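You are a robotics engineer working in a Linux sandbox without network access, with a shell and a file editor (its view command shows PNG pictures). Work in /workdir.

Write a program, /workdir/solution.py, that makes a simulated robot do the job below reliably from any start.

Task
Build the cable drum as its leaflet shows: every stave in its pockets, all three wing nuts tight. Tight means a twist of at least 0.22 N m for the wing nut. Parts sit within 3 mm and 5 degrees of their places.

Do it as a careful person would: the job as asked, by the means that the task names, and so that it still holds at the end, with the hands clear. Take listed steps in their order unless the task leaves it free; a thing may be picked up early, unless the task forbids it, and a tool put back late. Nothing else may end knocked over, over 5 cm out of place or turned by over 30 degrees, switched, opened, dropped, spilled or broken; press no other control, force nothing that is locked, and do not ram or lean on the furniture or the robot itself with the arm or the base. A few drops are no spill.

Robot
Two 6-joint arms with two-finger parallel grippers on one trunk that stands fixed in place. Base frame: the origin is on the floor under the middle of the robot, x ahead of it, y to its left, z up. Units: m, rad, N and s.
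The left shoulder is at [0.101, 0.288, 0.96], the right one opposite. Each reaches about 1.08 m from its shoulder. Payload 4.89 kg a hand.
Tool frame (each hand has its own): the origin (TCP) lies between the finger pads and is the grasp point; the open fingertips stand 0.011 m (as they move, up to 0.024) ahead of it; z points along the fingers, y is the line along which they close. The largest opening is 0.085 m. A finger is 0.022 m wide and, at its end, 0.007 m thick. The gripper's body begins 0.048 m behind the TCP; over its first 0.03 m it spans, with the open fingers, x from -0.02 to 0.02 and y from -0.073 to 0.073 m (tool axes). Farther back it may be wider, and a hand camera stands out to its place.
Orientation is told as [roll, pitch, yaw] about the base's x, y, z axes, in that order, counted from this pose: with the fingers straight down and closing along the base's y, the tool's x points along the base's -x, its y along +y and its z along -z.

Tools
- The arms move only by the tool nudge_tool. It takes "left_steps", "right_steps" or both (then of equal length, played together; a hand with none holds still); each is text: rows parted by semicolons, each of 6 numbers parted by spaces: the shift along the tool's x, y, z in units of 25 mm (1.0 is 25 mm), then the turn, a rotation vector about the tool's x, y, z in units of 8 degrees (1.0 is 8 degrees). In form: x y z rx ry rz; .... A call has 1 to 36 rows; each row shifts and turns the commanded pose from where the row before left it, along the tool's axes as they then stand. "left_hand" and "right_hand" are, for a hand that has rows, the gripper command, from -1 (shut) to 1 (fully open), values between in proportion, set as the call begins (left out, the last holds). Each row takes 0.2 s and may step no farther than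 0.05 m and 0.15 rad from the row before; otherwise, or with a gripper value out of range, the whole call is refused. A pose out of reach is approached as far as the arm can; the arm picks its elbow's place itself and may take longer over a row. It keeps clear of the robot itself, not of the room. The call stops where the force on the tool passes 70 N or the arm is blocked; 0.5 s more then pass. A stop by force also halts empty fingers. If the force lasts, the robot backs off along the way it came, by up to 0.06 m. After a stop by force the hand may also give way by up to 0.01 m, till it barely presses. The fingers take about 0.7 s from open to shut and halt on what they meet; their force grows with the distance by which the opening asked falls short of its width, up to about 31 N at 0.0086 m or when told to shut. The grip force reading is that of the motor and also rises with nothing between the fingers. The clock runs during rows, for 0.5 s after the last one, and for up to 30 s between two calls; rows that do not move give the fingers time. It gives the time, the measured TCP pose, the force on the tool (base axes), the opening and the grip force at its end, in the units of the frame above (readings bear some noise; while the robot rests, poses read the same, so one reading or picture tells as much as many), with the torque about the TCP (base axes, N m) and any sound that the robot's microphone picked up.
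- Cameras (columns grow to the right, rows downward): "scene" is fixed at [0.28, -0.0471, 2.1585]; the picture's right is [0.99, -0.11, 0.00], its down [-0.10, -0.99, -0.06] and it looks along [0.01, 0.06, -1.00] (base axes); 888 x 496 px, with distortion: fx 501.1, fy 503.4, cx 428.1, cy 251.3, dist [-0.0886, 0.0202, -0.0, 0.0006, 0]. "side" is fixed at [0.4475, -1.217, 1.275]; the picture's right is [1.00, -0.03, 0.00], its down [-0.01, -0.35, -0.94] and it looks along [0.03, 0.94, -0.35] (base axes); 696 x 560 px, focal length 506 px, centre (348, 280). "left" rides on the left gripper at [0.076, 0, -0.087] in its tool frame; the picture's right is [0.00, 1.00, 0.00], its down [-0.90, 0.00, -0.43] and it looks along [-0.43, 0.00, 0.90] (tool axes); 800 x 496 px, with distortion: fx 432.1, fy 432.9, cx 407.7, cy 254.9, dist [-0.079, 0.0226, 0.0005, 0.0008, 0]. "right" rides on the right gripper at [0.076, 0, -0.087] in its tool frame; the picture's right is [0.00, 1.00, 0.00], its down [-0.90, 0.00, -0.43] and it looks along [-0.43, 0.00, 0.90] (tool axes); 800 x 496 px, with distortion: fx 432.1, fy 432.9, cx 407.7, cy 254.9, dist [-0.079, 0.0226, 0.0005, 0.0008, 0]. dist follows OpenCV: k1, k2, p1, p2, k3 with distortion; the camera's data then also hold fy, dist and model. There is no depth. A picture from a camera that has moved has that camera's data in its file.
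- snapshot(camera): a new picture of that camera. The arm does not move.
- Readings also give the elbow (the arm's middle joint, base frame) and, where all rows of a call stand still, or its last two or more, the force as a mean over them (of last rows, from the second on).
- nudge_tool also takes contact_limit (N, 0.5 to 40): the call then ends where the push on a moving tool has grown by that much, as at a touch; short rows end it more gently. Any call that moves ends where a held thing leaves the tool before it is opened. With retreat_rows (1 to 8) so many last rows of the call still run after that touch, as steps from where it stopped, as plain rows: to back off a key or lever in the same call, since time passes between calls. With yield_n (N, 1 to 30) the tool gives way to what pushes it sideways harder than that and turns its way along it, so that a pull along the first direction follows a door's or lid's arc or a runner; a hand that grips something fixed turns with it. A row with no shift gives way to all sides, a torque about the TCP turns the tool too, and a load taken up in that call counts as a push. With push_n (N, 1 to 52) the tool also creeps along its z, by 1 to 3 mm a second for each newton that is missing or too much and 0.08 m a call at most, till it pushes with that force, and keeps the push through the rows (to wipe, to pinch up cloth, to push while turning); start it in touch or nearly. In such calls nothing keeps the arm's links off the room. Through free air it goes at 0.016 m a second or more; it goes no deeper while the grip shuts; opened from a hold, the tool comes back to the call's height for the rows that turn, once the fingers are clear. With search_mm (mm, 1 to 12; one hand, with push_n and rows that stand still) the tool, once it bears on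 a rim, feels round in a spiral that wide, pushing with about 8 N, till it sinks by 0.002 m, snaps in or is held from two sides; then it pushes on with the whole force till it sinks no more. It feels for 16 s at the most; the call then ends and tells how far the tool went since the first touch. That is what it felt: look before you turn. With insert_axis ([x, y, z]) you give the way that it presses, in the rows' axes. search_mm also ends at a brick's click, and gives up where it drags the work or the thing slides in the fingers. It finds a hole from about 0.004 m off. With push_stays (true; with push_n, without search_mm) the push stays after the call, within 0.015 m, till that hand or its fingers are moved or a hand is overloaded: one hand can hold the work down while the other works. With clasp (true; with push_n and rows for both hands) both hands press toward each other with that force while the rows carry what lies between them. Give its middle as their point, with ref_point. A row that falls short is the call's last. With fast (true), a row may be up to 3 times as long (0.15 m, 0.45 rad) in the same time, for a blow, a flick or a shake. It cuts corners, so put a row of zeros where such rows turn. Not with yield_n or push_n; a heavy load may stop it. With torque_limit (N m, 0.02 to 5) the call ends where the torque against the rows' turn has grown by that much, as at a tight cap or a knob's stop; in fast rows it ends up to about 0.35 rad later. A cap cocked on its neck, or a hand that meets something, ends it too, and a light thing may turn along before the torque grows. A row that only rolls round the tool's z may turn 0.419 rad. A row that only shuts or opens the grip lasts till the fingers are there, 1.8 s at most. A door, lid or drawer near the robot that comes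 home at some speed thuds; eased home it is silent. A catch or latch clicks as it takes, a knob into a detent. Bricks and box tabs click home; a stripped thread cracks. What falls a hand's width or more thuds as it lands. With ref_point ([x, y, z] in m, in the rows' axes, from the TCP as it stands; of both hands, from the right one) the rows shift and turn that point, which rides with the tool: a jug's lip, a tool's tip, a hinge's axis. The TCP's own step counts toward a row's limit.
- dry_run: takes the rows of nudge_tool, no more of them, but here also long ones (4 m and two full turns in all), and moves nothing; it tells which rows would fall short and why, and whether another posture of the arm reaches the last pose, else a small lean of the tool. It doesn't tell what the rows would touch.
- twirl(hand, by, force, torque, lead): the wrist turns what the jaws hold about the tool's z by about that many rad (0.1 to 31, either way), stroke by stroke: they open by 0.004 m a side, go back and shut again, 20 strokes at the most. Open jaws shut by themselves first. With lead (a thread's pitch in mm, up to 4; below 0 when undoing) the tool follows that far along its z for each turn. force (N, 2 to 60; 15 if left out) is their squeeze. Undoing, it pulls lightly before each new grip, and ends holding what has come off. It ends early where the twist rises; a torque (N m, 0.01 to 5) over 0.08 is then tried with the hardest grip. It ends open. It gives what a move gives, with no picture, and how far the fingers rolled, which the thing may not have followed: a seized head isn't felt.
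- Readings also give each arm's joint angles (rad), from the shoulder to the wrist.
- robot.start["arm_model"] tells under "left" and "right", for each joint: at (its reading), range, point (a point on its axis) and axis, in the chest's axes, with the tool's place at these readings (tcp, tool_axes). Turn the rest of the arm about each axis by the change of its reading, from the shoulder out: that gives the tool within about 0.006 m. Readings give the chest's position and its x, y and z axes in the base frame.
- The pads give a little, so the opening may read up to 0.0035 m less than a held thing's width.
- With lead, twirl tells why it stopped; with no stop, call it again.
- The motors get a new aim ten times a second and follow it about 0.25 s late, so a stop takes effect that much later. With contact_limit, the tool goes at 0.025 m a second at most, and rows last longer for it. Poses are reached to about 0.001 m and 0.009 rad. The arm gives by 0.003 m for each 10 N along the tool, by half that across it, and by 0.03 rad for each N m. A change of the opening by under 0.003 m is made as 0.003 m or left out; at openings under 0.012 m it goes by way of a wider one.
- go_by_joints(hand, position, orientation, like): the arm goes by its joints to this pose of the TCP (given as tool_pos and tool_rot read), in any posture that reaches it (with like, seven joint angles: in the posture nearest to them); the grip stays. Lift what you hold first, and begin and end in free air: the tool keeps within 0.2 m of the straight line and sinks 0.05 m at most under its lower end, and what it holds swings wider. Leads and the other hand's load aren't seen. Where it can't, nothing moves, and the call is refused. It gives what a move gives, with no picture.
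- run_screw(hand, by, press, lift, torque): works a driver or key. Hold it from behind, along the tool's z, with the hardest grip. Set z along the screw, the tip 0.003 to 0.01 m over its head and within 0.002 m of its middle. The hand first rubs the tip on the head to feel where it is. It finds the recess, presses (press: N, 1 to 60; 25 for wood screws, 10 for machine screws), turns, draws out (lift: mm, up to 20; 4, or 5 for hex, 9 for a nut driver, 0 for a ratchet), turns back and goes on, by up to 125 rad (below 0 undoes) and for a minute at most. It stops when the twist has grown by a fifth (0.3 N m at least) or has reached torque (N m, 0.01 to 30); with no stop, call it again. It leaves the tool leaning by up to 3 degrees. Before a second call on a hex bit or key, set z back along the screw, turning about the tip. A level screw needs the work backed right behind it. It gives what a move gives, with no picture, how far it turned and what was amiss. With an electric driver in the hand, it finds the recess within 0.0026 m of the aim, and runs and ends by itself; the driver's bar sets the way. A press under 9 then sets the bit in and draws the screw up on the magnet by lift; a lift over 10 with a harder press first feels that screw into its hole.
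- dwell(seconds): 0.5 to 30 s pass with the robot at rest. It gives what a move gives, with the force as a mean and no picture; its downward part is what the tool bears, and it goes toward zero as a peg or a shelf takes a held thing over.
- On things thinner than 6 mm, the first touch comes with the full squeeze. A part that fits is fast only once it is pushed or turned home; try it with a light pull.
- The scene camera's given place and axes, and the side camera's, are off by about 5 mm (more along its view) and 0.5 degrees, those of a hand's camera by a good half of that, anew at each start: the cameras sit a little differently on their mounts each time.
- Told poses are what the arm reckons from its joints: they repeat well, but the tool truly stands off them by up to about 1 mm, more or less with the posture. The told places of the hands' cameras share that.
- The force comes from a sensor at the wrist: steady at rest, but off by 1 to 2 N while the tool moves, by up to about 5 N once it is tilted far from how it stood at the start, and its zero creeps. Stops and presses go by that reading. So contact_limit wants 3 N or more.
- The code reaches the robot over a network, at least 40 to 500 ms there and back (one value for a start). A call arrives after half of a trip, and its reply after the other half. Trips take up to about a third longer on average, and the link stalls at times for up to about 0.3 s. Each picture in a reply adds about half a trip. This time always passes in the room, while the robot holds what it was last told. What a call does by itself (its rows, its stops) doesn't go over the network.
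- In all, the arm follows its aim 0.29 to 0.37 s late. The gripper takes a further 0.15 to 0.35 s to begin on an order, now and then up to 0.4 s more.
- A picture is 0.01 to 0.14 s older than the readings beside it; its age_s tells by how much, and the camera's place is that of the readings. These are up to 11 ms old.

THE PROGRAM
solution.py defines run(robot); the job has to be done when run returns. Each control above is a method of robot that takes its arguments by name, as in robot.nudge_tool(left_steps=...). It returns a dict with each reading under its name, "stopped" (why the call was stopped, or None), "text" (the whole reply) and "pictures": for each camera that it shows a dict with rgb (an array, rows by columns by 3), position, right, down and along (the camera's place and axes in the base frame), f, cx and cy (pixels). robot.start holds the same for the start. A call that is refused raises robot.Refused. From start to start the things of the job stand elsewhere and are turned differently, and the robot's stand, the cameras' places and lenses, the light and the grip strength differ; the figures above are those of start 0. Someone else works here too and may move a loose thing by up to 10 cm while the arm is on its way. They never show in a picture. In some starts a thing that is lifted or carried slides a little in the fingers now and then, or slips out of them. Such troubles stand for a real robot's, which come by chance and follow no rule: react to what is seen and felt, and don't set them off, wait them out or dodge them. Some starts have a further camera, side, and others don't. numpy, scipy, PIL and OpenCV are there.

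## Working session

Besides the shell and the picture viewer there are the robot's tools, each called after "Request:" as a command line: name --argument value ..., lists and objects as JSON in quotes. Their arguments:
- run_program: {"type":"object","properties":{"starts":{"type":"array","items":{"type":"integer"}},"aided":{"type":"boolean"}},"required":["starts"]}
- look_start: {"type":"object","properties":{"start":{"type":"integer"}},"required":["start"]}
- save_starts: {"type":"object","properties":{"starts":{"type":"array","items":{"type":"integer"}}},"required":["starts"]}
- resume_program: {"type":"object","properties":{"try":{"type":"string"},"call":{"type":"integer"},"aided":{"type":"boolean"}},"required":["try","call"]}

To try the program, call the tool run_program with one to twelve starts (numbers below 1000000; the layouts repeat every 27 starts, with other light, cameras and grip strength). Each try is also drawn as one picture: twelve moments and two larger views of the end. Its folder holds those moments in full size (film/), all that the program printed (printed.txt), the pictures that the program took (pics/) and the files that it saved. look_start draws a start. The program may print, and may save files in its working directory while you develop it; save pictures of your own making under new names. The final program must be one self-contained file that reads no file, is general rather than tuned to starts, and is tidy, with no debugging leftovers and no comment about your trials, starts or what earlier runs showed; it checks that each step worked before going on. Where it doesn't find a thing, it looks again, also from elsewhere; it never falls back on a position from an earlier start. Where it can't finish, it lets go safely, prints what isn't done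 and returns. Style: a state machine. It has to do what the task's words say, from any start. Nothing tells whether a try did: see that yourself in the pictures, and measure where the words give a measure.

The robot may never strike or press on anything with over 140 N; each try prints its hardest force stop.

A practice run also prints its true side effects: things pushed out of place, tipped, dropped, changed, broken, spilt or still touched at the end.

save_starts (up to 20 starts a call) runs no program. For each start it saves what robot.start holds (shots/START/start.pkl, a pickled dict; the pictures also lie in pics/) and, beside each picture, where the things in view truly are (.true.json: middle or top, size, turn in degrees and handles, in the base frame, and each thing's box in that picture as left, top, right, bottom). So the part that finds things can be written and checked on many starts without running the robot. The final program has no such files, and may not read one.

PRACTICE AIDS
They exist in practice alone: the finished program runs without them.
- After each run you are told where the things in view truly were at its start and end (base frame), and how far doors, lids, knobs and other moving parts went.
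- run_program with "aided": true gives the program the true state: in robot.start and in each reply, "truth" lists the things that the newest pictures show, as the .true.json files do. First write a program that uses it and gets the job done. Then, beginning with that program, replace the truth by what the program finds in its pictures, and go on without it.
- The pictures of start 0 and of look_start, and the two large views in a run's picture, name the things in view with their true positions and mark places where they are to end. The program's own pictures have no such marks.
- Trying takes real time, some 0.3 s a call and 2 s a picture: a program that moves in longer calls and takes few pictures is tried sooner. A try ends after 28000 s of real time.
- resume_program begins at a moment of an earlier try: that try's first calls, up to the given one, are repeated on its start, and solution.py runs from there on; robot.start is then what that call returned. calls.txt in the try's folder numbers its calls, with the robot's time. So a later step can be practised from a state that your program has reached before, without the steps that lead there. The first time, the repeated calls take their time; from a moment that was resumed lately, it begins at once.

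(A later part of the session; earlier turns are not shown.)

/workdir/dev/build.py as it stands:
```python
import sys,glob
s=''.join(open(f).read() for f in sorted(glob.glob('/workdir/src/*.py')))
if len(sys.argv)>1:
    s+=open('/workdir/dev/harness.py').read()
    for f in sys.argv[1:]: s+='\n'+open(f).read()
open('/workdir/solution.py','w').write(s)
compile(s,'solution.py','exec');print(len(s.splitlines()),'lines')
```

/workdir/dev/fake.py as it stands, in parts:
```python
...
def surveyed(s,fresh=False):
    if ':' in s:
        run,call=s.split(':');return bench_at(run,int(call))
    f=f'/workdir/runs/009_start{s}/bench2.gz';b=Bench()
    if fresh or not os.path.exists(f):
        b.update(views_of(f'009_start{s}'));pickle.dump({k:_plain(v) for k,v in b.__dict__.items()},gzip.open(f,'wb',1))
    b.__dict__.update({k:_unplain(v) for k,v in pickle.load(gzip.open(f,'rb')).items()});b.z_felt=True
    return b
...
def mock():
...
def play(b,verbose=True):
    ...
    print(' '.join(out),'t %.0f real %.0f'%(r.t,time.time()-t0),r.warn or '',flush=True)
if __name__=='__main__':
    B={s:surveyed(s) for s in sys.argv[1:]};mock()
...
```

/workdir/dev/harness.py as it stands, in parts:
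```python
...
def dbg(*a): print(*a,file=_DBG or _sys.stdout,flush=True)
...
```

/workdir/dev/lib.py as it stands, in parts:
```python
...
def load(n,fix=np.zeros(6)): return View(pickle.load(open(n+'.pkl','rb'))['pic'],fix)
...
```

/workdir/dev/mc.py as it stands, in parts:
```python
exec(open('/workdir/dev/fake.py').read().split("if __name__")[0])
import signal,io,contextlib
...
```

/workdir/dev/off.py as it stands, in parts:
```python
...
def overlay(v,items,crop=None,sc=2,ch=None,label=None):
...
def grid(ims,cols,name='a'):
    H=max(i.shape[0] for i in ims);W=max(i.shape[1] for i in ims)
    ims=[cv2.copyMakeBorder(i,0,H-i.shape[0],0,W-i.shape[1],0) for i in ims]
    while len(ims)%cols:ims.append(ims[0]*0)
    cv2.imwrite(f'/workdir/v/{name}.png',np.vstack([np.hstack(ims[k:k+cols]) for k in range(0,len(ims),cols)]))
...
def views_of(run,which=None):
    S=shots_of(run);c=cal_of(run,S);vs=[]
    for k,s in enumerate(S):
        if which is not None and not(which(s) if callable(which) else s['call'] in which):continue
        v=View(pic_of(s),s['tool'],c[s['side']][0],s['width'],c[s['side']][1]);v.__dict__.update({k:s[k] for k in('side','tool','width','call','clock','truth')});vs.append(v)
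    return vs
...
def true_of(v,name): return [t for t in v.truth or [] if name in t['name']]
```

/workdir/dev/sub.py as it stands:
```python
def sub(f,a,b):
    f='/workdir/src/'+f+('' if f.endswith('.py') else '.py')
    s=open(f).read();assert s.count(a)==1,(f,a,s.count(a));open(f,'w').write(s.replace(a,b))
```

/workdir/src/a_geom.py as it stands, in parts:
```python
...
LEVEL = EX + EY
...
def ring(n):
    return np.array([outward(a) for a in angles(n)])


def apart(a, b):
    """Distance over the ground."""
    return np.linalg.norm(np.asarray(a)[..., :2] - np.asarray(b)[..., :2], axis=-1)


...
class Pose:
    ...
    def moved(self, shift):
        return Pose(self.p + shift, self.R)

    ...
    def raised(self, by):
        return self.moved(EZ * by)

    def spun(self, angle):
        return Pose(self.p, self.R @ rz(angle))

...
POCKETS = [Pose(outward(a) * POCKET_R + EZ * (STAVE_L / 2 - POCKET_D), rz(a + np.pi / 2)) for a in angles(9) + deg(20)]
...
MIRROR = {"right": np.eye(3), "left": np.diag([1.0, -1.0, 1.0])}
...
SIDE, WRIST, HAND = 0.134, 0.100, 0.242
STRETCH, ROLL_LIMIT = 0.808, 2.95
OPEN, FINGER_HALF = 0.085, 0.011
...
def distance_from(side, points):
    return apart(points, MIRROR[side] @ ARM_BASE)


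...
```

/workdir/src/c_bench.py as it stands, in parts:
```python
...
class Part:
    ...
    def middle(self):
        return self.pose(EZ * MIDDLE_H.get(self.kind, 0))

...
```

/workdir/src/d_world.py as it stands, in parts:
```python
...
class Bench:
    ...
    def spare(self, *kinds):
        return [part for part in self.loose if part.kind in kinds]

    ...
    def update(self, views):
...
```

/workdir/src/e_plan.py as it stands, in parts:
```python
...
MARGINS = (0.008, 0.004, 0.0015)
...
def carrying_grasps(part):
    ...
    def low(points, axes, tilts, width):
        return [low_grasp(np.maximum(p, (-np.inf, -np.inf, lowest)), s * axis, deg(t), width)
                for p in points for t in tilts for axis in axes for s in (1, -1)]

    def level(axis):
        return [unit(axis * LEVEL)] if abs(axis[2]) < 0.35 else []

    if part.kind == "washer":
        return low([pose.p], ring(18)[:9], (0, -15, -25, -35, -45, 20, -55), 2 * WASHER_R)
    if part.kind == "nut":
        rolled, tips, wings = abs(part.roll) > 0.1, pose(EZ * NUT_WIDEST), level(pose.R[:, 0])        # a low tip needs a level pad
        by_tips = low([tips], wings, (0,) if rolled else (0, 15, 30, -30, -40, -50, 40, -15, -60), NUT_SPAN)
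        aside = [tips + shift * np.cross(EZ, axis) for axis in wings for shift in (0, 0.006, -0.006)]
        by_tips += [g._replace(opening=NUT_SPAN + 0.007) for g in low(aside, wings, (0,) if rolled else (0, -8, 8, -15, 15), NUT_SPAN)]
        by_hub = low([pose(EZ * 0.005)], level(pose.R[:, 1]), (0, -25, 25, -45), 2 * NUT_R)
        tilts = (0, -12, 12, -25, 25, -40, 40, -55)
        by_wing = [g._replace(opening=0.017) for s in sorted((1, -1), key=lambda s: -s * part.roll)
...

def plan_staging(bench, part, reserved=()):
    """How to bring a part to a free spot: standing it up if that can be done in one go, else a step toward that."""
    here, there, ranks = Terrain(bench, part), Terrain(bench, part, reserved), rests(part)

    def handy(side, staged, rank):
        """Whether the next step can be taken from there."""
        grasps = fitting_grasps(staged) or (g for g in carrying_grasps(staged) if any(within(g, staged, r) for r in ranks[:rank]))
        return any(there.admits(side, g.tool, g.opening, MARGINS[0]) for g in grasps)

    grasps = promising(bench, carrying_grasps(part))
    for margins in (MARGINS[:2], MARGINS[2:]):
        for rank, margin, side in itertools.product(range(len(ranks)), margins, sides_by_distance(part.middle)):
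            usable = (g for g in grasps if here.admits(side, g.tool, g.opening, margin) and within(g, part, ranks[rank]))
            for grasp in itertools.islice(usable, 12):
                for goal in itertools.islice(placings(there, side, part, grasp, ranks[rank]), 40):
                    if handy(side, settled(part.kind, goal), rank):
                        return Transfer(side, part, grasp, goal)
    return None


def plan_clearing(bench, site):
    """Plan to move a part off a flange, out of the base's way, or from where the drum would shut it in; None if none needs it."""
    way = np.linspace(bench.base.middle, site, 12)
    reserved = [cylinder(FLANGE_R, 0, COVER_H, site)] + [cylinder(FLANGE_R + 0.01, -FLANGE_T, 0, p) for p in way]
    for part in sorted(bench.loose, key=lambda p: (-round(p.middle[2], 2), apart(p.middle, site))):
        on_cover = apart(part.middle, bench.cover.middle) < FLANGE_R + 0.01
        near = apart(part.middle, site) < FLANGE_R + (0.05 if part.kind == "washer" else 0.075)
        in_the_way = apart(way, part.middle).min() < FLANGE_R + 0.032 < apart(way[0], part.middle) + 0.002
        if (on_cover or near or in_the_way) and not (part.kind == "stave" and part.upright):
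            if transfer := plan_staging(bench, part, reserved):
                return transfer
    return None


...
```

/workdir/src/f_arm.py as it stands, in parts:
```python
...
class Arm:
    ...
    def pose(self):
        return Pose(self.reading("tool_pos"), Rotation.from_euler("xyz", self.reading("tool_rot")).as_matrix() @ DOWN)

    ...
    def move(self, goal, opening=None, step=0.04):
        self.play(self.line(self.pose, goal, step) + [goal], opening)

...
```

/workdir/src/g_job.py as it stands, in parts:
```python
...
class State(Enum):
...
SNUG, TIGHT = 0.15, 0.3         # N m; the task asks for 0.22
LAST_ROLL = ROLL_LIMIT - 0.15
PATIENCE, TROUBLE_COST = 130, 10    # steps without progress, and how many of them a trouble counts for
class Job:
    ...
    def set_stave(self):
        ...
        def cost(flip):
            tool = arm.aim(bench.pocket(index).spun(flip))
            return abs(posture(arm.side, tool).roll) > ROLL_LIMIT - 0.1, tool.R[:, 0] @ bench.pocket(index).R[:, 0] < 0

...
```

```bash
cd /workdir; grep -n "" runs/016_start48/debug.txt | sed -n '/\[41[0-9]\] PICK/,/\[45[0-9]\] START/p' | cut -d: -f2- | cut -c1-200 | head -50; echo; sed -n '/\[27[0-9]\] PICK/,/\[33[0-9]\] START/p' runs/016_start51/debug.txt | cut -c1-200 | head -70
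```

```text
[410] PICK t 857.2 real 1327 left nut [691.9 339.2 747.9] [ 90.   18.  158.2] grasp [697.3 352.7 764.2] [-180.     0.    68.2] 0.038 goal [691.1 346.  743.6] [28.8  8.9 96.8]
     [412] track refit d [ 0.1 -0.   0. ] ang 0.4 sup 0.54 42
     [412] track fit_nut d [ 0.1 -1.1  0. ] ang 0.5 sup 0.37 28
     [412] track fit_nut d [-0.3  0.1  0. ] ang 0.9 sup 0.29 18
     [412] track fit_nut d [-1.7 -0.5  0. ] ang 4.3 sup 0.32 24
     [412] track fit_nut d [ 0.2 -0.3  0. ] ang 2.8 sup 0.22 16
     [412] track fit_nut d [-0.1  0.1  0. ] ang 1.2 sup 0.55 43
     [412] track fit_nut d [-2.1 -0.3  0. ] ang 3.7 sup 0.29 18
     [412] track fit_nut d [0.3 0.6 0. ] ang 2.3 sup 0.25 16
     [412] refit nut moved [ 0.1 -0.   0. ] to [692.  339.2 747.9] [ 90.   18.  158.6]
     [413] feel False off [ 0.3 -0.3 -0. ] F [-0.4, 0.1, -0.8] w 0.0509 load 
     [414] feel True off [0.4 0.1 8.6] F [-0.8, -0.2, 0.3] w 0.0509 load 
[417] STAGE t 870.0 real 1341
     [419] track check_load d [ 0.6  0.4 -0.4] ang 1.3 sup 0.98 79
     [419] held [-14.7  -0.1  15.9] [-91.  -18.2 -88.8]
!! [421] STAGE: the nut has slipped
[421] RECOVER t 877.1 real 1352
     [423] track check_load d [-0.  0.  0.] ang 0.0 sup 0.00 0
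     [423] held [-18.   -0.   16.2] [-91.5 -18.2 -88.8]
     [425] feel True off [-0.1 -0.3  2.9] F [-1.4, -1.2, 0.4] w 0.0036 load [691.1 345.6 738.5]
     [429] track refit d [-0.1  1.2  0. ] ang 0.2 sup 0.22 8
     [429] track fit_nut d [0.7 0.5 0. ] ang 4.4 sup 0.36 16
     [429] track fit_nut d [0.9 2.3 0. ] ang 2.4 sup 0.36 12
     [429] track fit_nut d [-1.1  0.2  0. ] ang 6.4 sup 0.26 12
     [429] track fit_nut d [0.5 1.  0. ] ang 5.8 sup 0.33 15
     [429] track fit_nut d [0.6 0.7 0. ] ang 0.9 sup 0.30 14
     [429] track fit_nut d [-1.  -0.4  0. ] ang 3.8 sup 0.27 17
     [429] track fit_nut d [ 0.1 -0.6 -0. ] ang 6.0 sup 0.34 15
!! [429] RECOVER: the nut is not where it was
[429] RECOVER t 888.9 real 1370
[430] SURVEY t 891.0 real 1372
     [446] drum [744.2  -9.8 754.3] [ 0.   0.  34.8]
     [446] track fit_nut d [-0.3  1.1  0. ] ang 0.6 sup 0.28 9
     [446] track fit_nut d [-1.3 -0.6  0. ] ang 3.8 sup 0.32 11
     [446] track fit_nut d [0. 0. 0.] ang 0.0 sup 0.00 0
     [446] track fit_nut d [-0.8 -1.3  0. ] ang 0.7 sup 1.00 25
     [446] track fit_nut d [-1.  -0.3  0. ] ang 1.4 sup 0.96 22
     [446] track fit_nut d [0. 0. 0.] ang 0.0 sup 0.00 0
     [446] track fit_nut d [-0.9  0.7  0. ] ang 7.4 sup 0.34 11
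     [446] track fit_nut d [-0.5 -1.   0. ] ang 2.2 sup 0.50 14
     [446] track fit_nut d [0. 0. 0.] ang 0.0 sup 0.00 0
     [446] track fit_nut d [0.1 4.9 0. ] ang 16.6 sup 0.26 9
     [446] track fit_nut d [1.5 2.7 0. ] ang 5.9 sup 0.43 12
     [446] track fit_nut d [0. 0. 0.] ang 0.0 sup 0.00 0
     [446] track fit_nut d [-2. -2.  0.] ang 3.2 sup 0.27 9
     [446] track fit_nut d [0.7 2.1 0. ] ang 1.6 sup 0.31 8
     [446] track fit_nut d [0. 0. 0.] ang 0.0 sup 0.00 0
     [446] track fit_nut d [2.1 0.9 0. ] ang 5.8 sup 0.69 11
     [446] track fit_nut d [ 0.2 -3.3  0. ] ang 12.5 sup 0.40 8
     [446] track fit_nut d [0. 0. 0.] ang 0.0 sup 0.00 0

[270] PICK t 571.9 real 742 left washer [637.5 349.5 739.7] [0. 0. 0.] grasp [637.5 349.5 765. ] [180.   0. 180.] 0.028
     [273] track refit d [0.2 0.1 0. ] ang 0.0 sup 0.94 64
     [273] refit washer moved [ 1.2 -0.9  0. ] to [638.7 348.6 739.7] [0. 0. 0.]
     [274] feel False off [ 0.3  0.7 -0.3] F [0.5, 0.2, 0.7] w 0.04 load 
[277] SET_WASHER t 588.1 real 759
     [279] track check_load d [-0.1 -0.7 -0. ] ang 0.1 sup 0.60 30
     [279] held [-0.5  0.  25.3] [-180.    -0.1 -180. ]
     [279] track find_bolt d [0.  0.2 0. ] ang 0.0 sup 0.62 20
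     [279] tip [-1.6  0.2  0. ]
     [283] feel True off [0.1 0.2 6.7] F [0.6, 0.4, 1.4] w 0.026 load [732.7 -55.1 854.4]
[285] PICK t 603.1 real 783 left nut [691.6 234.8 739.7] [ 0.   0.  69.5] grasp [691.6 234.8 767.6] [180.    0.  159.5] 0.038
     [287] track refit d [-0.5 -0.1  0. ] ang 0.7 sup 0.97 66
     [287] track fit_nut d [-0.6 -1.7  0. ] ang 4.1 sup 0.30 21
     [287] track fit_nut d [-1.   0.4  0. ] ang 1.2 sup 0.97 66
     [287] track fit_nut d [-0.4  0.1  0. ] ang 0.1 sup 0.43 27
     [287] track fit_nut d [ 0.  -1.3  0. ] ang 5.5 sup 0.29 19
     [287] track fit_nut d [ 0.7 -2.   0. ] ang 9.3 sup 0.25 18
     [287] track fit_nut d [1.8 0.2 0. ] ang 6.2 sup 0.29 16
     [287] track fit_nut d [-0.3  0.3  0. ] ang 2.9 sup 0.23 14
     [287] refit nut moved [ 0.5 -1.1  0. ] to [692.1 233.7 739.7] [ 0.   0.  68.9]
     [288] feel False off [ 0.9  0.3 -0.9] F [0.2, 0.4, 0.3] w 0.0501 load 
[292] START_NUT t 617.5 real 798
     [294] track check_load d [-1.1  0.4 -0.1] ang 4.5 sup 0.32 22
     [294] held [-0.7  2.8 27. ] [179.9  11.6  89.1]
     [294] track find_bolt d [-0.3 -0.2  0. ] ang 0.0 sup 0.74 50
     [294] tip [-1.1  0.6  0. ]
!! [294] START_NUT: the nut sits askew in the fingers
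[294] RECOVER t 623.8 real 807
     [296] track check_load d [0. 0. 0.] ang 0.4 sup 1.00 70
     [296] held [-0.7  2.8 26.9] [179.9  11.3  89.3]
     [298] feel True off [ 0.  -0.2  8.3] F [0.9, 1.0, 2.1] w 0.0372 load [746.1 255.9 742.2]
     [302] track refit d [-0.   0.3  0. ] ang 0.9 sup 0.92 57
     [302] track fit_nut d [-0.1 -1.2  0. ] ang 1.0 sup 0.14 10
     [302] track fit_nut d [-0.  -0.7  0. ] ang 4.3 sup 0.92 57
     [302] track fit_nut d [-0.9 -0.3  0. ] ang 1.9 sup 0.19 13
     [302] track fit_nut d [-0.9  1.   0. ] ang 5.2 sup 0.20 14
     [302] track fit_nut d [-0.3 -2.   0. ] ang 3.6 sup 0.21 15
     [302] track fit_nut d [-0.5 -1.1  0. ] ang 0.9 sup 0.34 16
     [302] track fit_nut d [1.9 0.7 0. ] ang 7.6 sup 0.19 11
     [302] refit nut moved [-0.  -0.7  0. ] to [746.2 255.  739.7] [   0.     0.  -124.2]
[302] SURVEY t 637.7 real 828
     [318] drum [744.7  -5.9 754.7] [ 0.   0.  17.6]
     [318] track fit_nut d [ 2.3 -1.1  0. ] ang 3.5 sup 0.96 27
     [318] track fit_nut d [1.5 1.3 0. ] ang 2.7 sup 1.00 29
     [318] track fit_nut d [0. 0. 0.] ang 0.0 sup 0.00 0
     [318] track fit_nut d [1.1 2.5 0. ] ang 0.7 sup 0.20 5
     [318] track fit_nut d [1.1 0.4 0. ] ang 6.2 sup 0.37 7
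     [318] track fit_nut d [0. 0. 0.] ang 0.0 sup 0.00 0
     [318] track fit_nut d [ 1.7 -0.4  0. ] ang 3.6 sup 0.81 26
     [318] track fit_nut d [-1.   1.9  0. ] ang 5.9 sup 0.43 10
     [318] track fit_nut d [0. 0. 0.] ang 0.0 sup 0.00 0
     [318] track fit_nut d [ 1.2 -1.6  0. ] ang 2.0 sup 0.58 15
     [318] track fit_nut d [2.  1.1 0. ] ang 10.5 sup 0.68 17
     [318] track fit_nut d [0. 0. 0.] ang 0.0 sup 0.00 0
     [318] track fit_nut d [ 2.1 -1.   0. ] ang 4.5 sup 0.85 22
     [318] track fit_nut d [0.7 1.5 0. ] ang 2.9 sup 0.81 25
     [318] track fit_nut d [0. 0. 0.] ang 0.0 sup 0.00 0
     [318] track fit_nut d [3.1 0.  0. ] ang 10.8 sup 0.50 8
     [318] track fit_nut d [-1.3 -1.3  0. ] ang 4.7 sup 0.52 11
     [318] track fit_nut d [0. 0. 0.] ang 0.0 sup 0.00 0
     [318] track fit_nut d [-0.3  1.7  0. ] ang 2.0 sup 0.46 11
     [318] track fit_nut d [-0.4 -2.8  0. ] ang 3.6 sup 0.29 6
     [318] track fit_nut d [0. 0. 0.] ang 0.0 sup 0.00 0
     [318] track fit_nut d [1.5 1.7 0. ] ang 1.7 sup 0.21 6
     [318] track fit_nut d [ 0.1 -0.1  0. ] ang 1.0 sup 0.26 8
     [318] track fit_nut d [2.1 0.5 0. ] ang 0.0 sup 0.35 9
     [318] track fit_nut d [-0.1  0.5  0. ] ang 4.8 sup 1.00 22
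     [318] track fit_nut d [-0.4 -1.5  0. ] ang 5.8 sup 0.73 19
     [318] track fit_nut d [ 1.4 -0.8  0. ] ang 4.1 sup 0.94 16
     [318] track fit_nut d [-0.3  0.9  0. ] ang 5.0 sup 0.42 11
```

```bash
cd /workdir; cat dev/sub.py; python3 - <<'E'
exec(open('dev/sub.py').read())
sub('e_plan','''    """Plan to move a part off a flange, out of the base's way, or from where the drum would shut it in; None if none needs it."""''',
'''    """Plan to move a part off a flange, out of the base's way, or from near or behind the drum to be; None if none needs it."""''')
sub('e_plan','''        if (on_cover or near or in_the_way) and not (part.kind == "stave" and part.upright):
            if transfer := plan_staging(bench, part, reserved):
                return transfer
''','''        far = min(distance_from(side, part.middle) for side in MIRROR) > 0.9
        if (on_cover or near or in_the_way or far) and not (part.kind == "stave" and part.upright):
            urgent = on_cover or near or in_the_way or len(bench.filled) == len(POCKETS)
            if transfer := plan_staging(bench, part, reserved, urgent):
                return transfer
''')
sub('e_plan','def plan_staging(bench, part, reserved=()):','def plan_staging(bench, part, reserved=(), urgent=True):')
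sub('e_plan','    for margins in (MARGINS[:2], MARGINS[2:]):','    for margins in (MARGINS[:2], MARGINS[2:])[:1 + urgent]:')
sub('e_plan','ring(18)[:9], (0, -15, -25, -35, -45, 20, -55)','ring(36)[:18], (0, -15, -25, -35, -45, 20, -55)')
sub('a_geom','STRETCH, ROLL_LIMIT = 0.808, 2.95','STRETCH, ROLL_LIMIT = 0.808, 3.0')
sub('g_job','LAST_ROLL = ROLL_LIMIT - 0.15','LAST_ROLL = ROLL_LIMIT - 0.2')
sub('g_job','.roll) > ROLL_LIMIT - 0.1, tool','.roll) > ROLL_LIMIT - 0.15, tool')
E
for r in runs/013_start* runs/014_start* runs/015_start2* runs/012_start*; do echo -n "$r: "; ls $r | grep state_ | sed 's/state_//;s/.gz//' | sort -n | head -3 | tr '\n' ' '; echo; done; ls runs/*/bench2.gz
```

```text
def sub(f,a,b):
    f='/workdir/src/'+f+('' if f.endswith('.py') else '.py')
    s=open(f).read();assert s.count(a)==1,(f,a,s.count(a));open(f,'w').write(s.replace(a,b))
runs/013_start13: 0 19 31 
runs/013_start14: 0 18 31 
runs/013_start15: 0 19 32 
runs/013_start16: 0 19 32 
runs/013_start17: 0 19 24 
runs/013_start18: 0 19 34 
runs/013_start19: 0 19 32 
runs/013_start20: 0 19 28 
runs/014_start21: 0 19 34 
runs/014_start22: 0 19 33 
runs/014_start23: 0 19 29 
runs/014_start24: 0 19 33 
runs/015_start25: 0 19 34 
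runs/015_start26: 0 49 63 
runs/012_start10: 0 19 27 
runs/012_start11: 0 19 27 
runs/012_start12: 0 18 30 
runs/012_start3: 0 19 31 
runs/012_start4: 0 19 34 
runs/012_start5: 0 19 33 
runs/012_start7: 0 19 31 
runs/012_start8: 0 19 31 
runs/009_start1/bench2.gz
runs/009_start10/bench2.gz
runs/009_start11/bench2.gz
runs/009_start12/bench2.gz
runs/009_start2/bench2.gz
runs/009_start3/bench2.gz
runs/009_start4/bench2.gz
runs/009_start5/bench2.gz
runs/009_start6/bench2.gz
runs/009_start7/bench2.gz
runs/009_start8/bench2.gz
runs/009_start9/bench2.gz
```

```bash
cd /workdir; cat > dev/all27.py <<'E'
exec(open('/workdir/dev/fake.py').read().split("if __name__")[0])
import io,contextlib,copy
L={i:str(i) for i in range(1,13)};L.update({i:f'013_start{i}:19' for i in range(13,21)});L.update({i:f'014_start{i}:19' for i in range(21,25)});L.update({25:'015_start25:19',26:'015_start26:49'})
part,seed=int(sys.argv[1]),int(sys.argv[2]);surveyed('11');mock()
rng=np.random.default_rng(seed);_mb=Job.move_base
def mb(j):
    s=_mb(j);j.bench.base.pose=j.bench.base.pose.moved(rng.uniform(-0.007,0.007,3)*LEVEL).spun(rng.uniform(-0.3,0.3));return s
Job.move_base=mb
for i,s in L.items():
    if i%2!=part or len(sys.argv)>3 and i not in eval(sys.argv[3]): continue
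    b=surveyed(s);b.cover_home=b.cover_home or b.cover.pose
    for p in b.spare('nut','washer'): p.pose=p.pose.moved(rng.uniform(-0.002,0.002,3)*LEVEL)
    far=[(p.kind[0],*(p.middle[:2]*1000).round().astype(int).tolist()) for p in b.spare('nut','washer') if min(distance_from(h,p.middle) for h in MIRROR)>0.9]
    o=io.StringIO()
    with contextlib.redirect_stdout(o): play(b)
    t=o.getvalue().strip();bad='FAIL' in t or 'LOOP' in t or '{' in t
    print(i,'BAD '+t if bad else 'ok '+t[t.rindex(' t '):],'far',far,flush=True)
E
export OMP_NUM_THREADS=1; (timeout 560 python3 dev/all27.py 0 1 > /tmp/a0.txt 2>&1 &) ; timeout 560 python3 dev/all27.py 1 1 > /tmp/a1.txt 2>&1; sleep 15; cat /tmp/a0.txt /tmp/a1.txt | sort -n | cut -c1-600
```

```text
                                        ~~~~^^^
                                        ~~~~^^^
    with contextlib.redirect_stdout(o): play(b)
    with contextlib.redirect_stdout(o): play(b)
  File "/workdir/dev/all27.py", line 15, in <module>
  File "/workdir/dev/all27.py", line 15, in <module>
  File "<string>", line 49, in _sv
  File "<string>", line 49, in _sv
  File "<string>", line 65, in play
  File "<string>", line 65, in play
Traceback (most recent call last):
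Traceback (most recent call last):
TypeError: unsupported operand type(s) for |: 'bool' and 'NoneType'
TypeError: unsupported operand type(s) for |: 'bool' and 'NoneType'
1 ok  t 817 real 4 far [('w', 914, 89)]
2 ok  t 808 real 4 far [('w', 1062, 317)]
3 ok  t 840 real 4 far [('w', 993, 174)]
4 ok  t 840 real 4 far []
5 ok  t 856 real 5 far [('w', 1051, 147)]
6 ok  t 837 real 3 far []
7 ok  t 806 real 4 far [('w', 1089, 267)]
8 ok  t 840 real 4 far [('w', 1055, 297)]
9 ok  t 863 real 5 far [('n', 1019, 331), ('w', 996, 200)]
10 ok  t 849 real 5 far [('w', 967, 42), ('w', 979, 201)]
11 ok  t 821 real 3 far []
12 ok  t 795 real 4 far [('n', 964, 226)]
```

```bash
cd /workdir; sed -i 's/b=surveyed(s);b.cover_home=b.cover_home or b.cover.pose/b=surveyed(s);b.cover_home=b.cover_home or b.cover.pose\n    if b.fixtures is None: u=b.clutter>0;b.fixtures=u\&(PLAN.grown((PLAN.room(u)>0.035).astype(np.uint8),0.06)>0)/' dev/all27.py
export OMP_NUM_THREADS=1; for seed in 1 2; do (timeout 280 python3 dev/all27.py 0 $seed > /tmp/a0.txt 2>&1 &) ; timeout 280 python3 dev/all27.py 1 $seed > /tmp/a1.txt 2>&1; sleep 8; cat /tmp/a0.txt /tmp/a1.txt | sort -n | cut -c1-600 | awk -v s=$seed '(s==1 && $1>12) || /BAD/'; done
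```

```text
13 ok  t 867 real 5 far [('w', 998, 233), ('w', 1010, 118)]
14 ok  t 875 real 4 far []
15 ok  t 828 real 3 far []
16 ok  t 831 real 3 far []
17 ok  t 789 real 3 far []
18 ok  t 817 real 3 far []
19 ok  t 863 real 5 far [('w', 1011, 287)]
20 ok  t 849 real 4 far [('w', 1043, 331), ('w', 1038, 168)]
21 ok  t 869 real 4 far [('w', 985, 114)]
22 ok  t 847 real 3 far [('w', 1046, 243)]
23 ok  t 900 real 4 far [('w', 946, 38), ('w', 1020, 2)]
24 ok  t 850 real 3 far []
25 ok  t 862 real 3 far []
26 ok  t 880 real 6 far [('w', 1066, 293), ('n', 961, 169)]
```

```bash
cd /workdir; grep -h "^!!" runs/01[2346]_start*/debug.txt | sed 's/\[[0-9]*\]//' | cut -c1-70 | sort | uniq -c | sort -rn | head -30; grep -l "stave has slipped" runs/01[2346]_start*/debug.txt; cat dev/calls.py
```

```text
     11 !!  CHOOSE: no washer is in sight and in reach
     11 !!  CHOOSE: no nut is in sight and in reach
      9 !!  RECOVER: something is in the way of the stave
      8 !!  SURVEY: a flange is not in sight
      7 !!  STAGE: the nut is not where it was
      6 !!  SET_STAVE: the stave does not go into its place
      5 !!  The drum is built.
      5 !!  SET_STAVE: the base flange is not where it was
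      4 !!  STAGE: the fingers missed the nut
      4 !!  PICK: the stave is not where it was
      3 !!  STAGE: the nut has slipped
      3 !!  SET_STAVE: the stave has slipped
      2 !!  TIGHTEN_NUT: no nut is seen on the bolt
      2 !!  START_NUT: the nut jams on the bolt
      2 !!  SET_WASHER: the washer has slipped
      2 !!  PICK: the fingers missed the nut
      2 !!  Not done: 0 staves, 0 top flange, 0 washers and 1 nuts are not in 
      1 !!  TIGHTEN_NUT: the fingers slipped off the wings
      1 !!  SURVEY: the stave rack is not in sight
      1 !!  START_NUT: the nut sits askew in the fingers
      1 !!  STAGE: the washer has slipped
      1 !!  SET_WASHER: the bolt is not where it was
      1 !!  SET_COVER: the top flange does not sit on the drum
      1 !!  SET_COVER: the cover has slipped
      1 !!  SET_COVER: the cover does not go into its place
      1 !!  RECOVER: the nut is not where it was
      1 !!  RECOVER: the nut has slipped
      1 !!  PICK: the washer is not where it was
      1 !!  PICK: the washer has slipped
      1 !!  PICK: the nut is not where it was
runs/012_start11/debug.txt
runs/013_start13/debug.txt
runs/014_start23/debug.txt
import sys,pickle,numpy as np
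def readlog(run):
    out=[];f=open(f'/workdir/runs/{run}/log.pkl','rb')
    while True:
        try: out.append(pickle.load(f))
        except Exception: return out
L=readlog(sys.argv[1]);rng=[]
for a in sys.argv[2:]:
    if a=='-t':continue
    p=a.split('-');rng+=range(int(p[0]),int(p[-1])+1)
for i in rng:
    if i>=len(L):break
    n,k,r=L[i]
    if n=='snapshot': print(i,'snap',k['camera']);continue
    h='left' if 'left_steps' in k or k.get('hand')=='left' else 'right'
    rows=k.get(h+'_steps','').count(';')+1
    print(i,h[0],f'r{rows}',{a.replace(h+'_',''):round(b,2) if isinstance(b,float) else b for a,b in k.items() if 'steps' not in a},'t',r['clock'],(np.array(r[h+'_tool_pos'])*1000).round(1).tolist(),np.degrees(r[h+'_tool_rot']).round(1).tolist(),'F',r[h+'_contact_force'],'T',r[h+'_wrist_torque'],'w',r[h+'_width'],r[h+'_finger_force'],r['stopped'] or '',r.get('sound') or r.get('sounds') or '')
    if '-t' in sys.argv: print(r['text'])
```

```bash
cd /workdir; cat > dev/x_drops.py <<'E'
RESUME={}
def STOP(job,state): return job.troubles>14 or (job.bench.covered and state is State.CHOOSE)
_play,_take=Arm.play,Arm.take_over
_RNG=[];_N={'stave':0,'cover':0}
def take_over(arm,kind,held):
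    fresh=arm.load is None;_take(arm,kind,held);arm.drop_at=None
    if not _RNG: _RNG.append(np.random.default_rng(int(arm.robot.start['left_tool_pos'][0]*1e4)))
    r=_RNG[0]
    if fresh and kind in _N and r.random()<{'stave':0.33,'cover':0.5}[kind] and _N[kind]<{'stave':4,'cover':1}[kind]:
        arm.drop_at=int(r.integers(3,22));_N[kind]+=1
def play(arm,poses,opening=None,**limits):
    if arm.load and getattr(arm,'drop_at',None) is not None and not limits and opening is None:
        if len(poses)<=arm.drop_at: arm.drop_at-=len(poses)
        else:
            k,arm.drop_at=arm.drop_at,None
            if k: _play(arm,poses[:k])
            load,arm.load=arm.load,None
            dbg('!! DROP',load.kind,f'[{arm.robot.n}]',(arm.pose.p*1000).round())
            _play(arm,(poses[k:]+poses[-1:]*3)[:3],load.width+0.012)
            arm.load=load
            if load.kind=='cover': arm.load=None;arm.move(arm.pose.raised(0.03));arm.load=load
            _play(arm,[arm.pose],0)
            return False
    return _play(arm,poses,opening,**limits)
Arm.take_over,Arm.play=take_over,play
E
python3 dev/build.py dev/x_drops.py
```

```text
2135 lines
```

Request:
run_program --starts '[29,32,37,40]' --aided true

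```text
start 29: the program ran to its end; ended at 732 s after 354 calls; force stops 0; side effects: none; picture: runs/017_start29/film.png
truly, at the start (base frame, m): bolted drum flange middle [0.792, -0.055, 0.806], turned 74.0 degrees; bushed drum flange middle [0.81, -0.355, 0.783], turned -90.0 degrees; drum stave middle [0.82, 0.163, 0.796], turned -90.0 degrees; drum stave middle [0.82, 0.235, 0.796], turned -90.0 degrees; drum stave middle [0.82, 0.307, 0.796], turned -90.0 degrees; drum stave middle [0.875, 0.163, 0.796], turned -90.0 degrees; drum stave middle [0.875, 0.235, 0.796], turned -90.0 degrees; drum stave middle [0.875, 0.307, 0.796], turned -90.0 degrees; drum stave middle [0.93, 0.163, 0.796], turned -90.0 degrees; drum stave middle [0.93, 0.235, 0.796], turned -90.0 degrees; drum stave middle [0.93, 0.307, 0.796], turned -90.0 degrees; thick washer middle [0.712, 0.193, 0.744], turned 62.0 degrees; thick washer middle [1.066, 0.317, 0.744], turned -16.0 degrees; thick washer middle [0.723, 0.31, 0.744], turned 83.0 degrees; wing nut middle [0.701, 0.373, 0.748], turned -25.0 degrees; wing nut middle [0.617, 0.301, 0.748], turned -180.0 degrees
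truly, at the end (base frame, m): bolted drum flange middle [0.748, -0.002, 0.806], turned 62.0 degrees; bushed drum flange middle [0.747, -0.003, 0.854], turned -58.0 degrees; drum stave middle [0.725, -0.073, 0.797], turned -18.0 degrees; drum stave middle [0.821, 0.013, 0.797], turned -78.0 degrees; drum stave middle [0.698, 0.053, 0.797], turned -138.0 degrees; drum stave middle [0.776, -0.071, 0.797], turned 22.0 degrees; drum stave middle [0.794, 0.057, 0.797], turned -38.0 degrees; drum stave middle [0.673, 0.008, 0.797], turned -98.0 degrees; drum stave middle [0.814, -0.038, 0.797], turned -118.0 degrees; drum stave middle [0.745, 0.073, 0.797], turned 2.0 degrees; drum stave middle [0.684, -0.042, 0.797], turned -58.0 degrees; thick washer middle [0.712, 0.193, 0.744], turned 62.0 degrees; thick washer middle [0.878, 0.441, 0.744], turned 8.0 degrees; thick washer middle [0.723, 0.31, 0.744], turned 83.0 degrees; wing nut middle [0.701, 0.373, 0.748], turned -25.0 degrees; wing nut middle [0.617, 0.301, 0.748], turned -180.0 degrees
[96] SET_STAVE: the stave has slipped
[131] STAGE: the stave is not where it was
[198] SET_STAVE: the stave has slipped
[240] SET_STAVE: the stave has slipped
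t 731.4 real 1080

start 32: the program ran to its end; ended at 1028 s after 455 calls; force stops 0; side effects: none; picture: runs/017_start32/film.png
truly, at the start (base frame, m): bolted drum flange middle [0.784, -0.068, 0.806], turned -84.0 degrees; bushed drum flange middle [0.81, -0.355, 0.783], turned -90.0 degrees; drum stave middle [0.82, 0.163, 0.796], turned -90.0 degrees; drum stave middle [0.82, 0.235, 0.796], turned -90.0 degrees; drum stave middle [0.82, 0.307, 0.796], turned -90.0 degrees; drum stave middle [0.875, 0.163, 0.796], turned -90.0 degrees; drum stave middle [0.875, 0.235, 0.796], turned -90.0 degrees; drum stave middle [0.875, 0.307, 0.796], turned -90.0 degrees; drum stave middle [0.93, 0.163, 0.796], turned -90.0 degrees; drum stave middle [0.93, 0.235, 0.796], turned -90.0 degrees; drum stave middle [0.93, 0.307, 0.796], turned -90.0 degrees; thick washer middle [0.746, 0.225, 0.744], turned 52.0 degrees; thick washer middle [0.763, 0.37, 0.744], turned 114.0 degrees; thick washer middle [1.049, 0.148, 0.744], turned -80.0 degrees; wing nut middle [0.791, 0.107, 0.748], turned -166.0 degrees; wing nut middle [0.671, 0.203, 0.748], turned 59.0 degrees
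truly, at the end (base frame, m): bolted drum flange middle [0.746, -0.003, 0.806], turned -88.0 degrees; bushed drum flange middle [0.746, -0.003, 0.854], turned -88.0 degrees; drum stave middle [0.736, -0.077, 0.797], turned 172.0 degrees; drum stave middle [0.816, 0.025, 0.797], turned -68.0 degrees; drum stave middle [0.687, 0.043, 0.797], turned -128.0 degrees; drum stave middle [0.786, -0.067, 0.797], turned -148.0 degrees; drum stave middle [0.782, 0.063, 0.797], turned -28.0 degrees; drum stave middle [0.672, -0.006, 0.797], turned -88.0 degrees; drum stave middle [0.817, -0.026, 0.797], turned 72.0 degrees; drum stave middle [0.731, 0.071, 0.797], turned 11.0 degrees; drum stave middle [0.69, -0.053, 0.797], turned -48.0 degrees; thick washer middle [0.746, 0.225, 0.744], turned 52.0 degrees; thick washer middle [0.763, 0.37, 0.744], turned 114.0 degrees; thick washer middle [0.878, 0.44, 0.744], turned -57.0 degrees; wing nut middle [0.696, 0.267, 0.748], turned -134.0 degrees; wing nut middle [0.671, 0.203, 0.748], turned 59.0 degrees
[77] SET_STAVE: the stave has slipped
[182] SET_STAVE: the stave has slipped
[236] SET_STAVE: the stave has slipped
solution.py:2070: UserWarning: Gimbal lock detected. Setting third angle to zero since it is not possible to uniquely determine all angles.
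  r=f(*a,**k);after(r,*a,**k);return r
[281] STAGE: the stave has slipped
[312] STAGE: the stave is not where it was
[402] SET_COVER: the cover has slipped
t 1027.0 real 1406

start 37: the program ran to its end; ended at 511 s after 265 calls; force stops 0; side effects: none; picture: runs/017_start37/film.png
truly, at the start (base frame, m): bolted drum flange middle [0.786, -0.047, 0.806], turned 102.0 degrees; bushed drum flange middle [0.81, -0.355, 0.783], turned -90.0 degrees; drum stave middle [0.82, 0.163, 0.796], turned -90.0 degrees; drum stave middle [0.82, 0.235, 0.796], turned -90.0 degrees; drum stave middle [0.82, 0.307, 0.796], turned -90.0 degrees; drum stave middle [0.875, 0.163, 0.796], turned -90.0 degrees; drum stave middle [0.875, 0.235, 0.796], turned -90.0 degrees; drum stave middle [0.875, 0.307, 0.796], turned -90.0 degrees; drum stave middle [0.93, 0.163, 0.796], turned -90.0 degrees; drum stave middle [0.93, 0.235, 0.796], turned -90.0 degrees; drum stave middle [0.93, 0.307, 0.796], turned -90.0 degrees; thick washer middle [0.777, 0.406, 0.744], turned 126.0 degrees; thick washer middle [0.968, 0.041, 0.744], turned -166.0 degrees; thick washer middle [0.98, 0.2, 0.744], turned 102.0 degrees; wing nut middle [0.643, 0.195, 0.748], turned 16.0 degrees; wing nut middle [0.72, 0.341, 0.748], turned -179.0 degrees
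truly, at the end (base frame, m): bolted drum flange middle [0.745, -0.008, 0.806], turned 84.0 degrees; bushed drum flange middle [0.745, -0.008, 0.854], turned -36.0 degrees; drum stave middle [0.749, -0.083, 0.797], turned -176.0 degrees; drum stave middle [0.808, 0.033, 0.797], turned -56.0 degrees; drum stave middle [0.678, 0.025, 0.797], turned -116.0 degrees; drum stave middle [0.797, -0.063, 0.797], turned -136.0 degrees; drum stave middle [0.766, 0.063, 0.797], turned -16.0 degrees; drum stave middle [0.672, -0.026, 0.797], turned -76.0 degrees; drum stave middle [0.82, -0.016, 0.797], turned -96.0 degrees; drum stave middle [0.715, 0.06, 0.797], turned 24.0 degrees; drum stave middle [0.7, -0.069, 0.797], turned 144.0 degrees; thick washer middle [0.777, 0.406, 0.744], turned 126.0 degrees; thick washer middle [0.698, 0.239, 0.744], turned -166.0 degrees; thick washer middle [0.878, 0.443, 0.744], turned 124.0 degrees; wing nut middle [0.643, 0.195, 0.748], turned 16.0 degrees; wing nut middle [0.72, 0.341, 0.748], turned -179.0 degrees
[65] PICK: the stave has slipped
t 511.3 real 786

start 40: the program ran to its end; ended at 784 s after 366 calls; force stops 0; side effects: none; picture: runs/017_start40/film.png
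truly, at the start (base frame, m): bolted drum flange middle [0.836, -0.074, 0.806], turned 89.0 degrees; bushed drum flange middle [0.81, -0.355, 0.783], turned -90.0 degrees; drum stave middle [0.82, 0.163, 0.796], turned -90.0 degrees; drum stave middle [0.82, 0.235, 0.796], turned -90.0 degrees; drum stave middle [0.82, 0.307, 0.796], turned -90.0 degrees; drum stave middle [0.875, 0.163, 0.796], turned -90.0 degrees; drum stave middle [0.875, 0.235, 0.796], turned -90.0 degrees; drum stave middle [0.875, 0.307, 0.796], turned -90.0 degrees; drum stave middle [0.93, 0.163, 0.796], turned -90.0 degrees; drum stave middle [0.93, 0.235, 0.796], turned -90.0 degrees; drum stave middle [0.93, 0.307, 0.796], turned -90.0 degrees; thick washer middle [1.009, 0.118, 0.744], turned -4.0 degrees; thick washer middle [0.72, 0.238, 0.744], turned -45.0 degrees; thick washer middle [0.997, 0.233, 0.744], turned -22.0 degrees; wing nut middle [0.635, 0.326, 0.748], turned -108.0 degrees; wing nut middle [0.653, 0.133, 0.748], turned 166.0 degrees
truly, at the end (base frame, m): bolted drum flange middle [0.743, -0.011, 0.806], turned 60.0 degrees; bushed drum flange middle [0.743, -0.011, 0.854], turned -60.0 degrees; drum stave middle [0.718, -0.082, 0.797], turned -20.0 degrees; drum stave middle [0.817, 0.003, 0.797], turned 100.0 degrees; drum stave middle [0.694, 0.047, 0.797], turned 40.0 degrees; drum stave middle [0.769, -0.081, 0.797], turned -160.0 degrees; drum stave middle [0.791, 0.047, 0.797], turned -39.0 degrees; drum stave middle [0.669, 0.001, 0.797], turned -100.0 degrees; drum stave middle [0.808, -0.048, 0.797], turned -120.0 degrees; drum stave middle [0.743, 0.064, 0.797], turned 0.0 degrees; drum stave middle [0.678, -0.048, 0.797], turned -60.0 degrees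; thick washer middle [0.879, 0.44, 0.744], turned 19.0 degrees; thick washer middle [0.72, 0.238, 0.744], turned -45.0 degrees; thick washer middle [0.812, 0.439, 0.744], turned 1.0 degrees; wing nut middle [0.635, 0.326, 0.748], turned -108.0 degrees; wing nut middle [0.662, 0.186, 0.75], turned 111.0 degrees
[37] PICK: the nut is not where it was
[90] SET_STAVE: the stave has slipped
[115] PICK: the stave has slipped
[241] SET_STAVE: the stave has slipped
[272] STAGE: the stave is not where it was
t 783.6 real 1122
```

```bash
cd /workdir; for s in 29 32 40; do echo == $s; grep -v "^  " runs/017_start$s/debug.txt | grep -B1 -A4 "goal\|^!!" | grep -v "SET_STAVE t\|RECOVER t\|^--\|washer\| nut \|STAGE t" | sed 's/real [0-9]* //' | cut -c1-215 | grep "goal\|^!!" ; done
```

```text
== 29
!! DROP stave [94] [820. 198. 986.]
!! [96] SET_STAVE: the stave has slipped
[116] PICK t 237.7 left stave [830.9 226.5 768.2] [89.9 -0.3  9.2] grasp [837.8 183.6 786.5] [179.6 -45.   99.5] 0.046 goal [692.  252.  789.4] [ 0.  0. 90.]
!! [131] STAGE: the stave is not where it was
!! DROP stave [196] [714.  85. 986.]
!! [198] SET_STAVE: the stave has slipped
[218] PICK t 449.9 left stave [705.4  62.5 777.4] [-75.9  89.5  63.3] grasp [682.2  82.3 795.8] [-179.3  -45.   -41.2] 0.012 goal [692.  254.  789.4] [  0.    0.  157.5]
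!! DROP stave [238] [695. 146. 987.]
!! [240] SET_STAVE: the stave has slipped
[258] PICK t 535.1 left stave [671.6 216.4 760.8] [  75.2   89.6 -177. ] grasp [668.5 226.4 779.2] [179.4 -45.  -71.9] 0.012 goal [698.  252.  789.4] [0. 0. 0.]
!! DROP stave [281] [699.  54. 935.]
== 32
!! DROP stave [75] [883. 142. 988.]
!! [77] SET_STAVE: the stave has slipped
[112] PICK t 270.7 right stave [912.4 139.2 767.3] [-89.1  -0.8  -7.6] grasp [908.4 110.9 784.7] [178.8 -45.   83.2] 0.046 goal [ 840.  -168.   790.2] [180.    0.  112.5]
!! DROP stave [180] [800. 138. 987.]
!! [182] SET_STAVE: the stave has slipped
[200] PICK t 451.4 left stave [826.2 155.6 768. ] [-89.6   1.8 132.9] grasp [830.8 160.6 786.5] [-177.8  -35.  -138.4] 0.046 goal [698.  418.  790.2] [180.    0.  112.5]
!! DROP stave [234] [820. 308. 891.]
!! [236] SET_STAVE: the stave has slipped
[256] PICK t 572.6 left stave [821.2 359.  779.1] [ -5.9  66.9 -92.2] grasp [822.8 349.  806.7] [-177.2   35.    94.8] 0.012 goal [690.  446.  763.2] [90. 90.  0.]
[272] PICK t 615.3 left stave [690.1 445.9 763.2] [90.3 90.   0. ] grasp [690.  435.5 781.6] [180.  -45.   89.7] 0.012 goal [694.  442.  790.2] [0. 0. 0.]
!! DROP stave [279] [688. 436. 828.]
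!! [281] STAGE: the stave has slipped
[299] PICK t 664.4 left stave [667.3 435.5 747.1] [ -90.     2.7 -175.6] grasp [667.2 426.9 764.4] [176.2 -44.9  97.1] 0.046 goal [698.  428.  790.2] [  0.   0. -90.]
!! [312] STAGE: the stave is not where it was
!! DROP cover [399] [ 811. -356.  936.]
!! [402] SET_COVER: the cover has slipped
== 40
!! DROP stave [88] [718. -81. 986.]
!! [90] SET_STAVE: the stave has slipped
!! DROP stave [113] [875. 164. 877.]
!! [115] PICK: the stave has slipped
!! DROP stave [239] [739. 138. 986.]
!! [241] SET_STAVE: the stave has slipped
[259] PICK t 545.9 left stave [726.6 178.6 749.9] [-85.3  -0.1   2.7] grasp [726.2 187.1 766.4] [-179.9  -45.   -87.3] 0.046 goal [740.  380.  789.5] [  0.    0.  -22.5]
!! [272] STAGE: the stave is not where it was
```

```bash
cd /workdir; for x in "29 116 150" "32 299 330" "40 259 292"; do set -- $x; echo == $1; awk -v a="[$2] PICK" -v b="[$3]" 'index($0,a)==1{f=1} f{print} /SURVEY/&&f{exit}' runs/017_start$1/debug.txt | cut -c1-150; done; cat > /tmp/v1.py <<'E'
exec(open('/workdir/dev/off.py').read())
ims=[]
for run,c in(('017_start29',131),('017_start32',312),('017_start40',272)):
    for v in views_of(run,lambda s:c-8<=s['call']<=c):
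        ims.append(overlay(v,[],None,0.55,label=f'{run} {v.call}'))
        print(run,v.call,[(np.round(t['centre'],3).tolist(),t.get('size')) for t in true_of(v,'stave') if apart(t['centre'],v.tool.p)<0.06])
grid(ims,2)
E
OMP_NUM_THREADS=1 python3 /tmp/v1.py
```

```text
== 29
[116] PICK t 237.7 real 374 left stave [830.9 226.5 768.2] [89.9 -0.3  9.2] grasp [837.8 183.6 786.5] [179.6 -45.   99.5] 0.046 goal [692.  252.  789.
     [118] track refit d [0.5 0.1 0. ] ang 0.0 sup 0.90 76
     [118] refit stave moved [-0.5  0.1  0. ] to [830.4 226.6 768.2] [89.9 -0.3  9.2]
     [119] feel False off [ 1.3 -0.1 -0.2] F [-0.5, 0.6, -0.1] w 0.0581 load 
[123] STAGE t 266.6 real 403
     [125] track check_load d [ 0.4  0.1 -0. ] ang 0.2 sup 0.91 64
     [125] held [16.5  0.1 44.4] [-135.1    0.1   90.1]
     [127] feel True off [-0.2  0.4  8.9] F [0.6, 0.3, 1.3] w 0.0459 load [692.  252.3 790.4]
     [131] track refit d [ 0.1 -0.1  0. ] ang 0.9 sup 0.43 41
!! [131] STAGE: the stave is not where it was
[131] RECOVER t 281.8 real 428
[132] SURVEY t 284.0 real 430
== 32
[299] PICK t 664.4 real 941 left stave [667.3 435.5 747.1] [ -90.     2.7 -175.6] grasp [667.2 426.9 764.4] [176.2 -44.9  97.1] 0.046 goal [698.  428.
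     [301] track refit d [-0.7 -0.9  0. ] ang 0.3 sup 0.72 43
     [301] refit stave moved [-0.7  1.1  0. ] to [666.6 436.6 747.1] [ -90.     2.7 -175.3]
     [302] feel False off [-0.5 -0.4  0.1] F [-1.5, -0.9, 0.3] w 0.0581 load 
[304] STAGE t 687.4 real 962
     [306] track check_load d [ 1.   0.  -0.8] ang 0.2 sup 0.82 31
     [306] held [-7.  -0.  19.5] [134.9  -0.  -89.9]
     [308] feel True off [0.  0.3 8.5] F [0.4, -0.7, -0.5] w 0.0465 load [698.1 428.2 790.8]
     [312] track refit d [-0.2 -0.1  0. ] ang 0.9 sup 0.39 35
!! [312] STAGE: the stave is not where it was
[312] RECOVER t 701.7 real 984
[313] SURVEY t 704.2 real 986
== 40
[259] PICK t 545.9 real 799 left stave [726.6 178.6 749.9] [-85.3  -0.1   2.7] grasp [726.2 187.1 766.4] [-179.9  -45.   -87.3] 0.046 goal [740.  380.
     [261] track refit d [0.8 0.3 0. ] ang 0.2 sup 1.00 48
     [261] refit stave moved [-0.2  0.3  0. ] to [726.4 178.9 749.9] [-85.3  -0.1   2.9]
     [262] feel False off [-0.2 -0.1  0.1] F [0.1, -1.5, 2.1] w 0.0584 load 
[264] STAGE t 569.5 real 823
     [266] track check_load d [-0.  -0.2 -0.2] ang 0.1 sup 0.97 35
     [266] held [-5.4 -0.  17.9] [139.7   0.1 -90.1]
     [268] feel True off [-0.2  0.2  8.9] F [0.0, -0.7, 0.1] w 0.0459 load [739.8 380.2 790.5]
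     [272] track refit d [ 0.3 -0.4  0. ] ang 1.0 sup 0.38 34
!! [272] STAGE: the stave is not where it was
[272] RECOVER t 583.9 real 846
[273] SURVEY t 586.1 real 848
017_start29 125 [([0.692, 0.252, 0.834], [0.046, 0.012, 0.1])]
017_start29 131 [([0.691, 0.252, 0.79], [0.046, 0.012, 0.1])]
017_start32 306 [([0.698, 0.426, 0.833], [0.046, 0.012, 0.1])]
017_start32 312 [([0.698, 0.426, 0.79], [0.046, 0.012, 0.1])]
017_start40 266 [([0.74, 0.38, 0.834], [0.046, 0.012, 0.1])]
017_start40 272 [([0.74, 0.38, 0.79], [0.046, 0.012, 0.1])]
```

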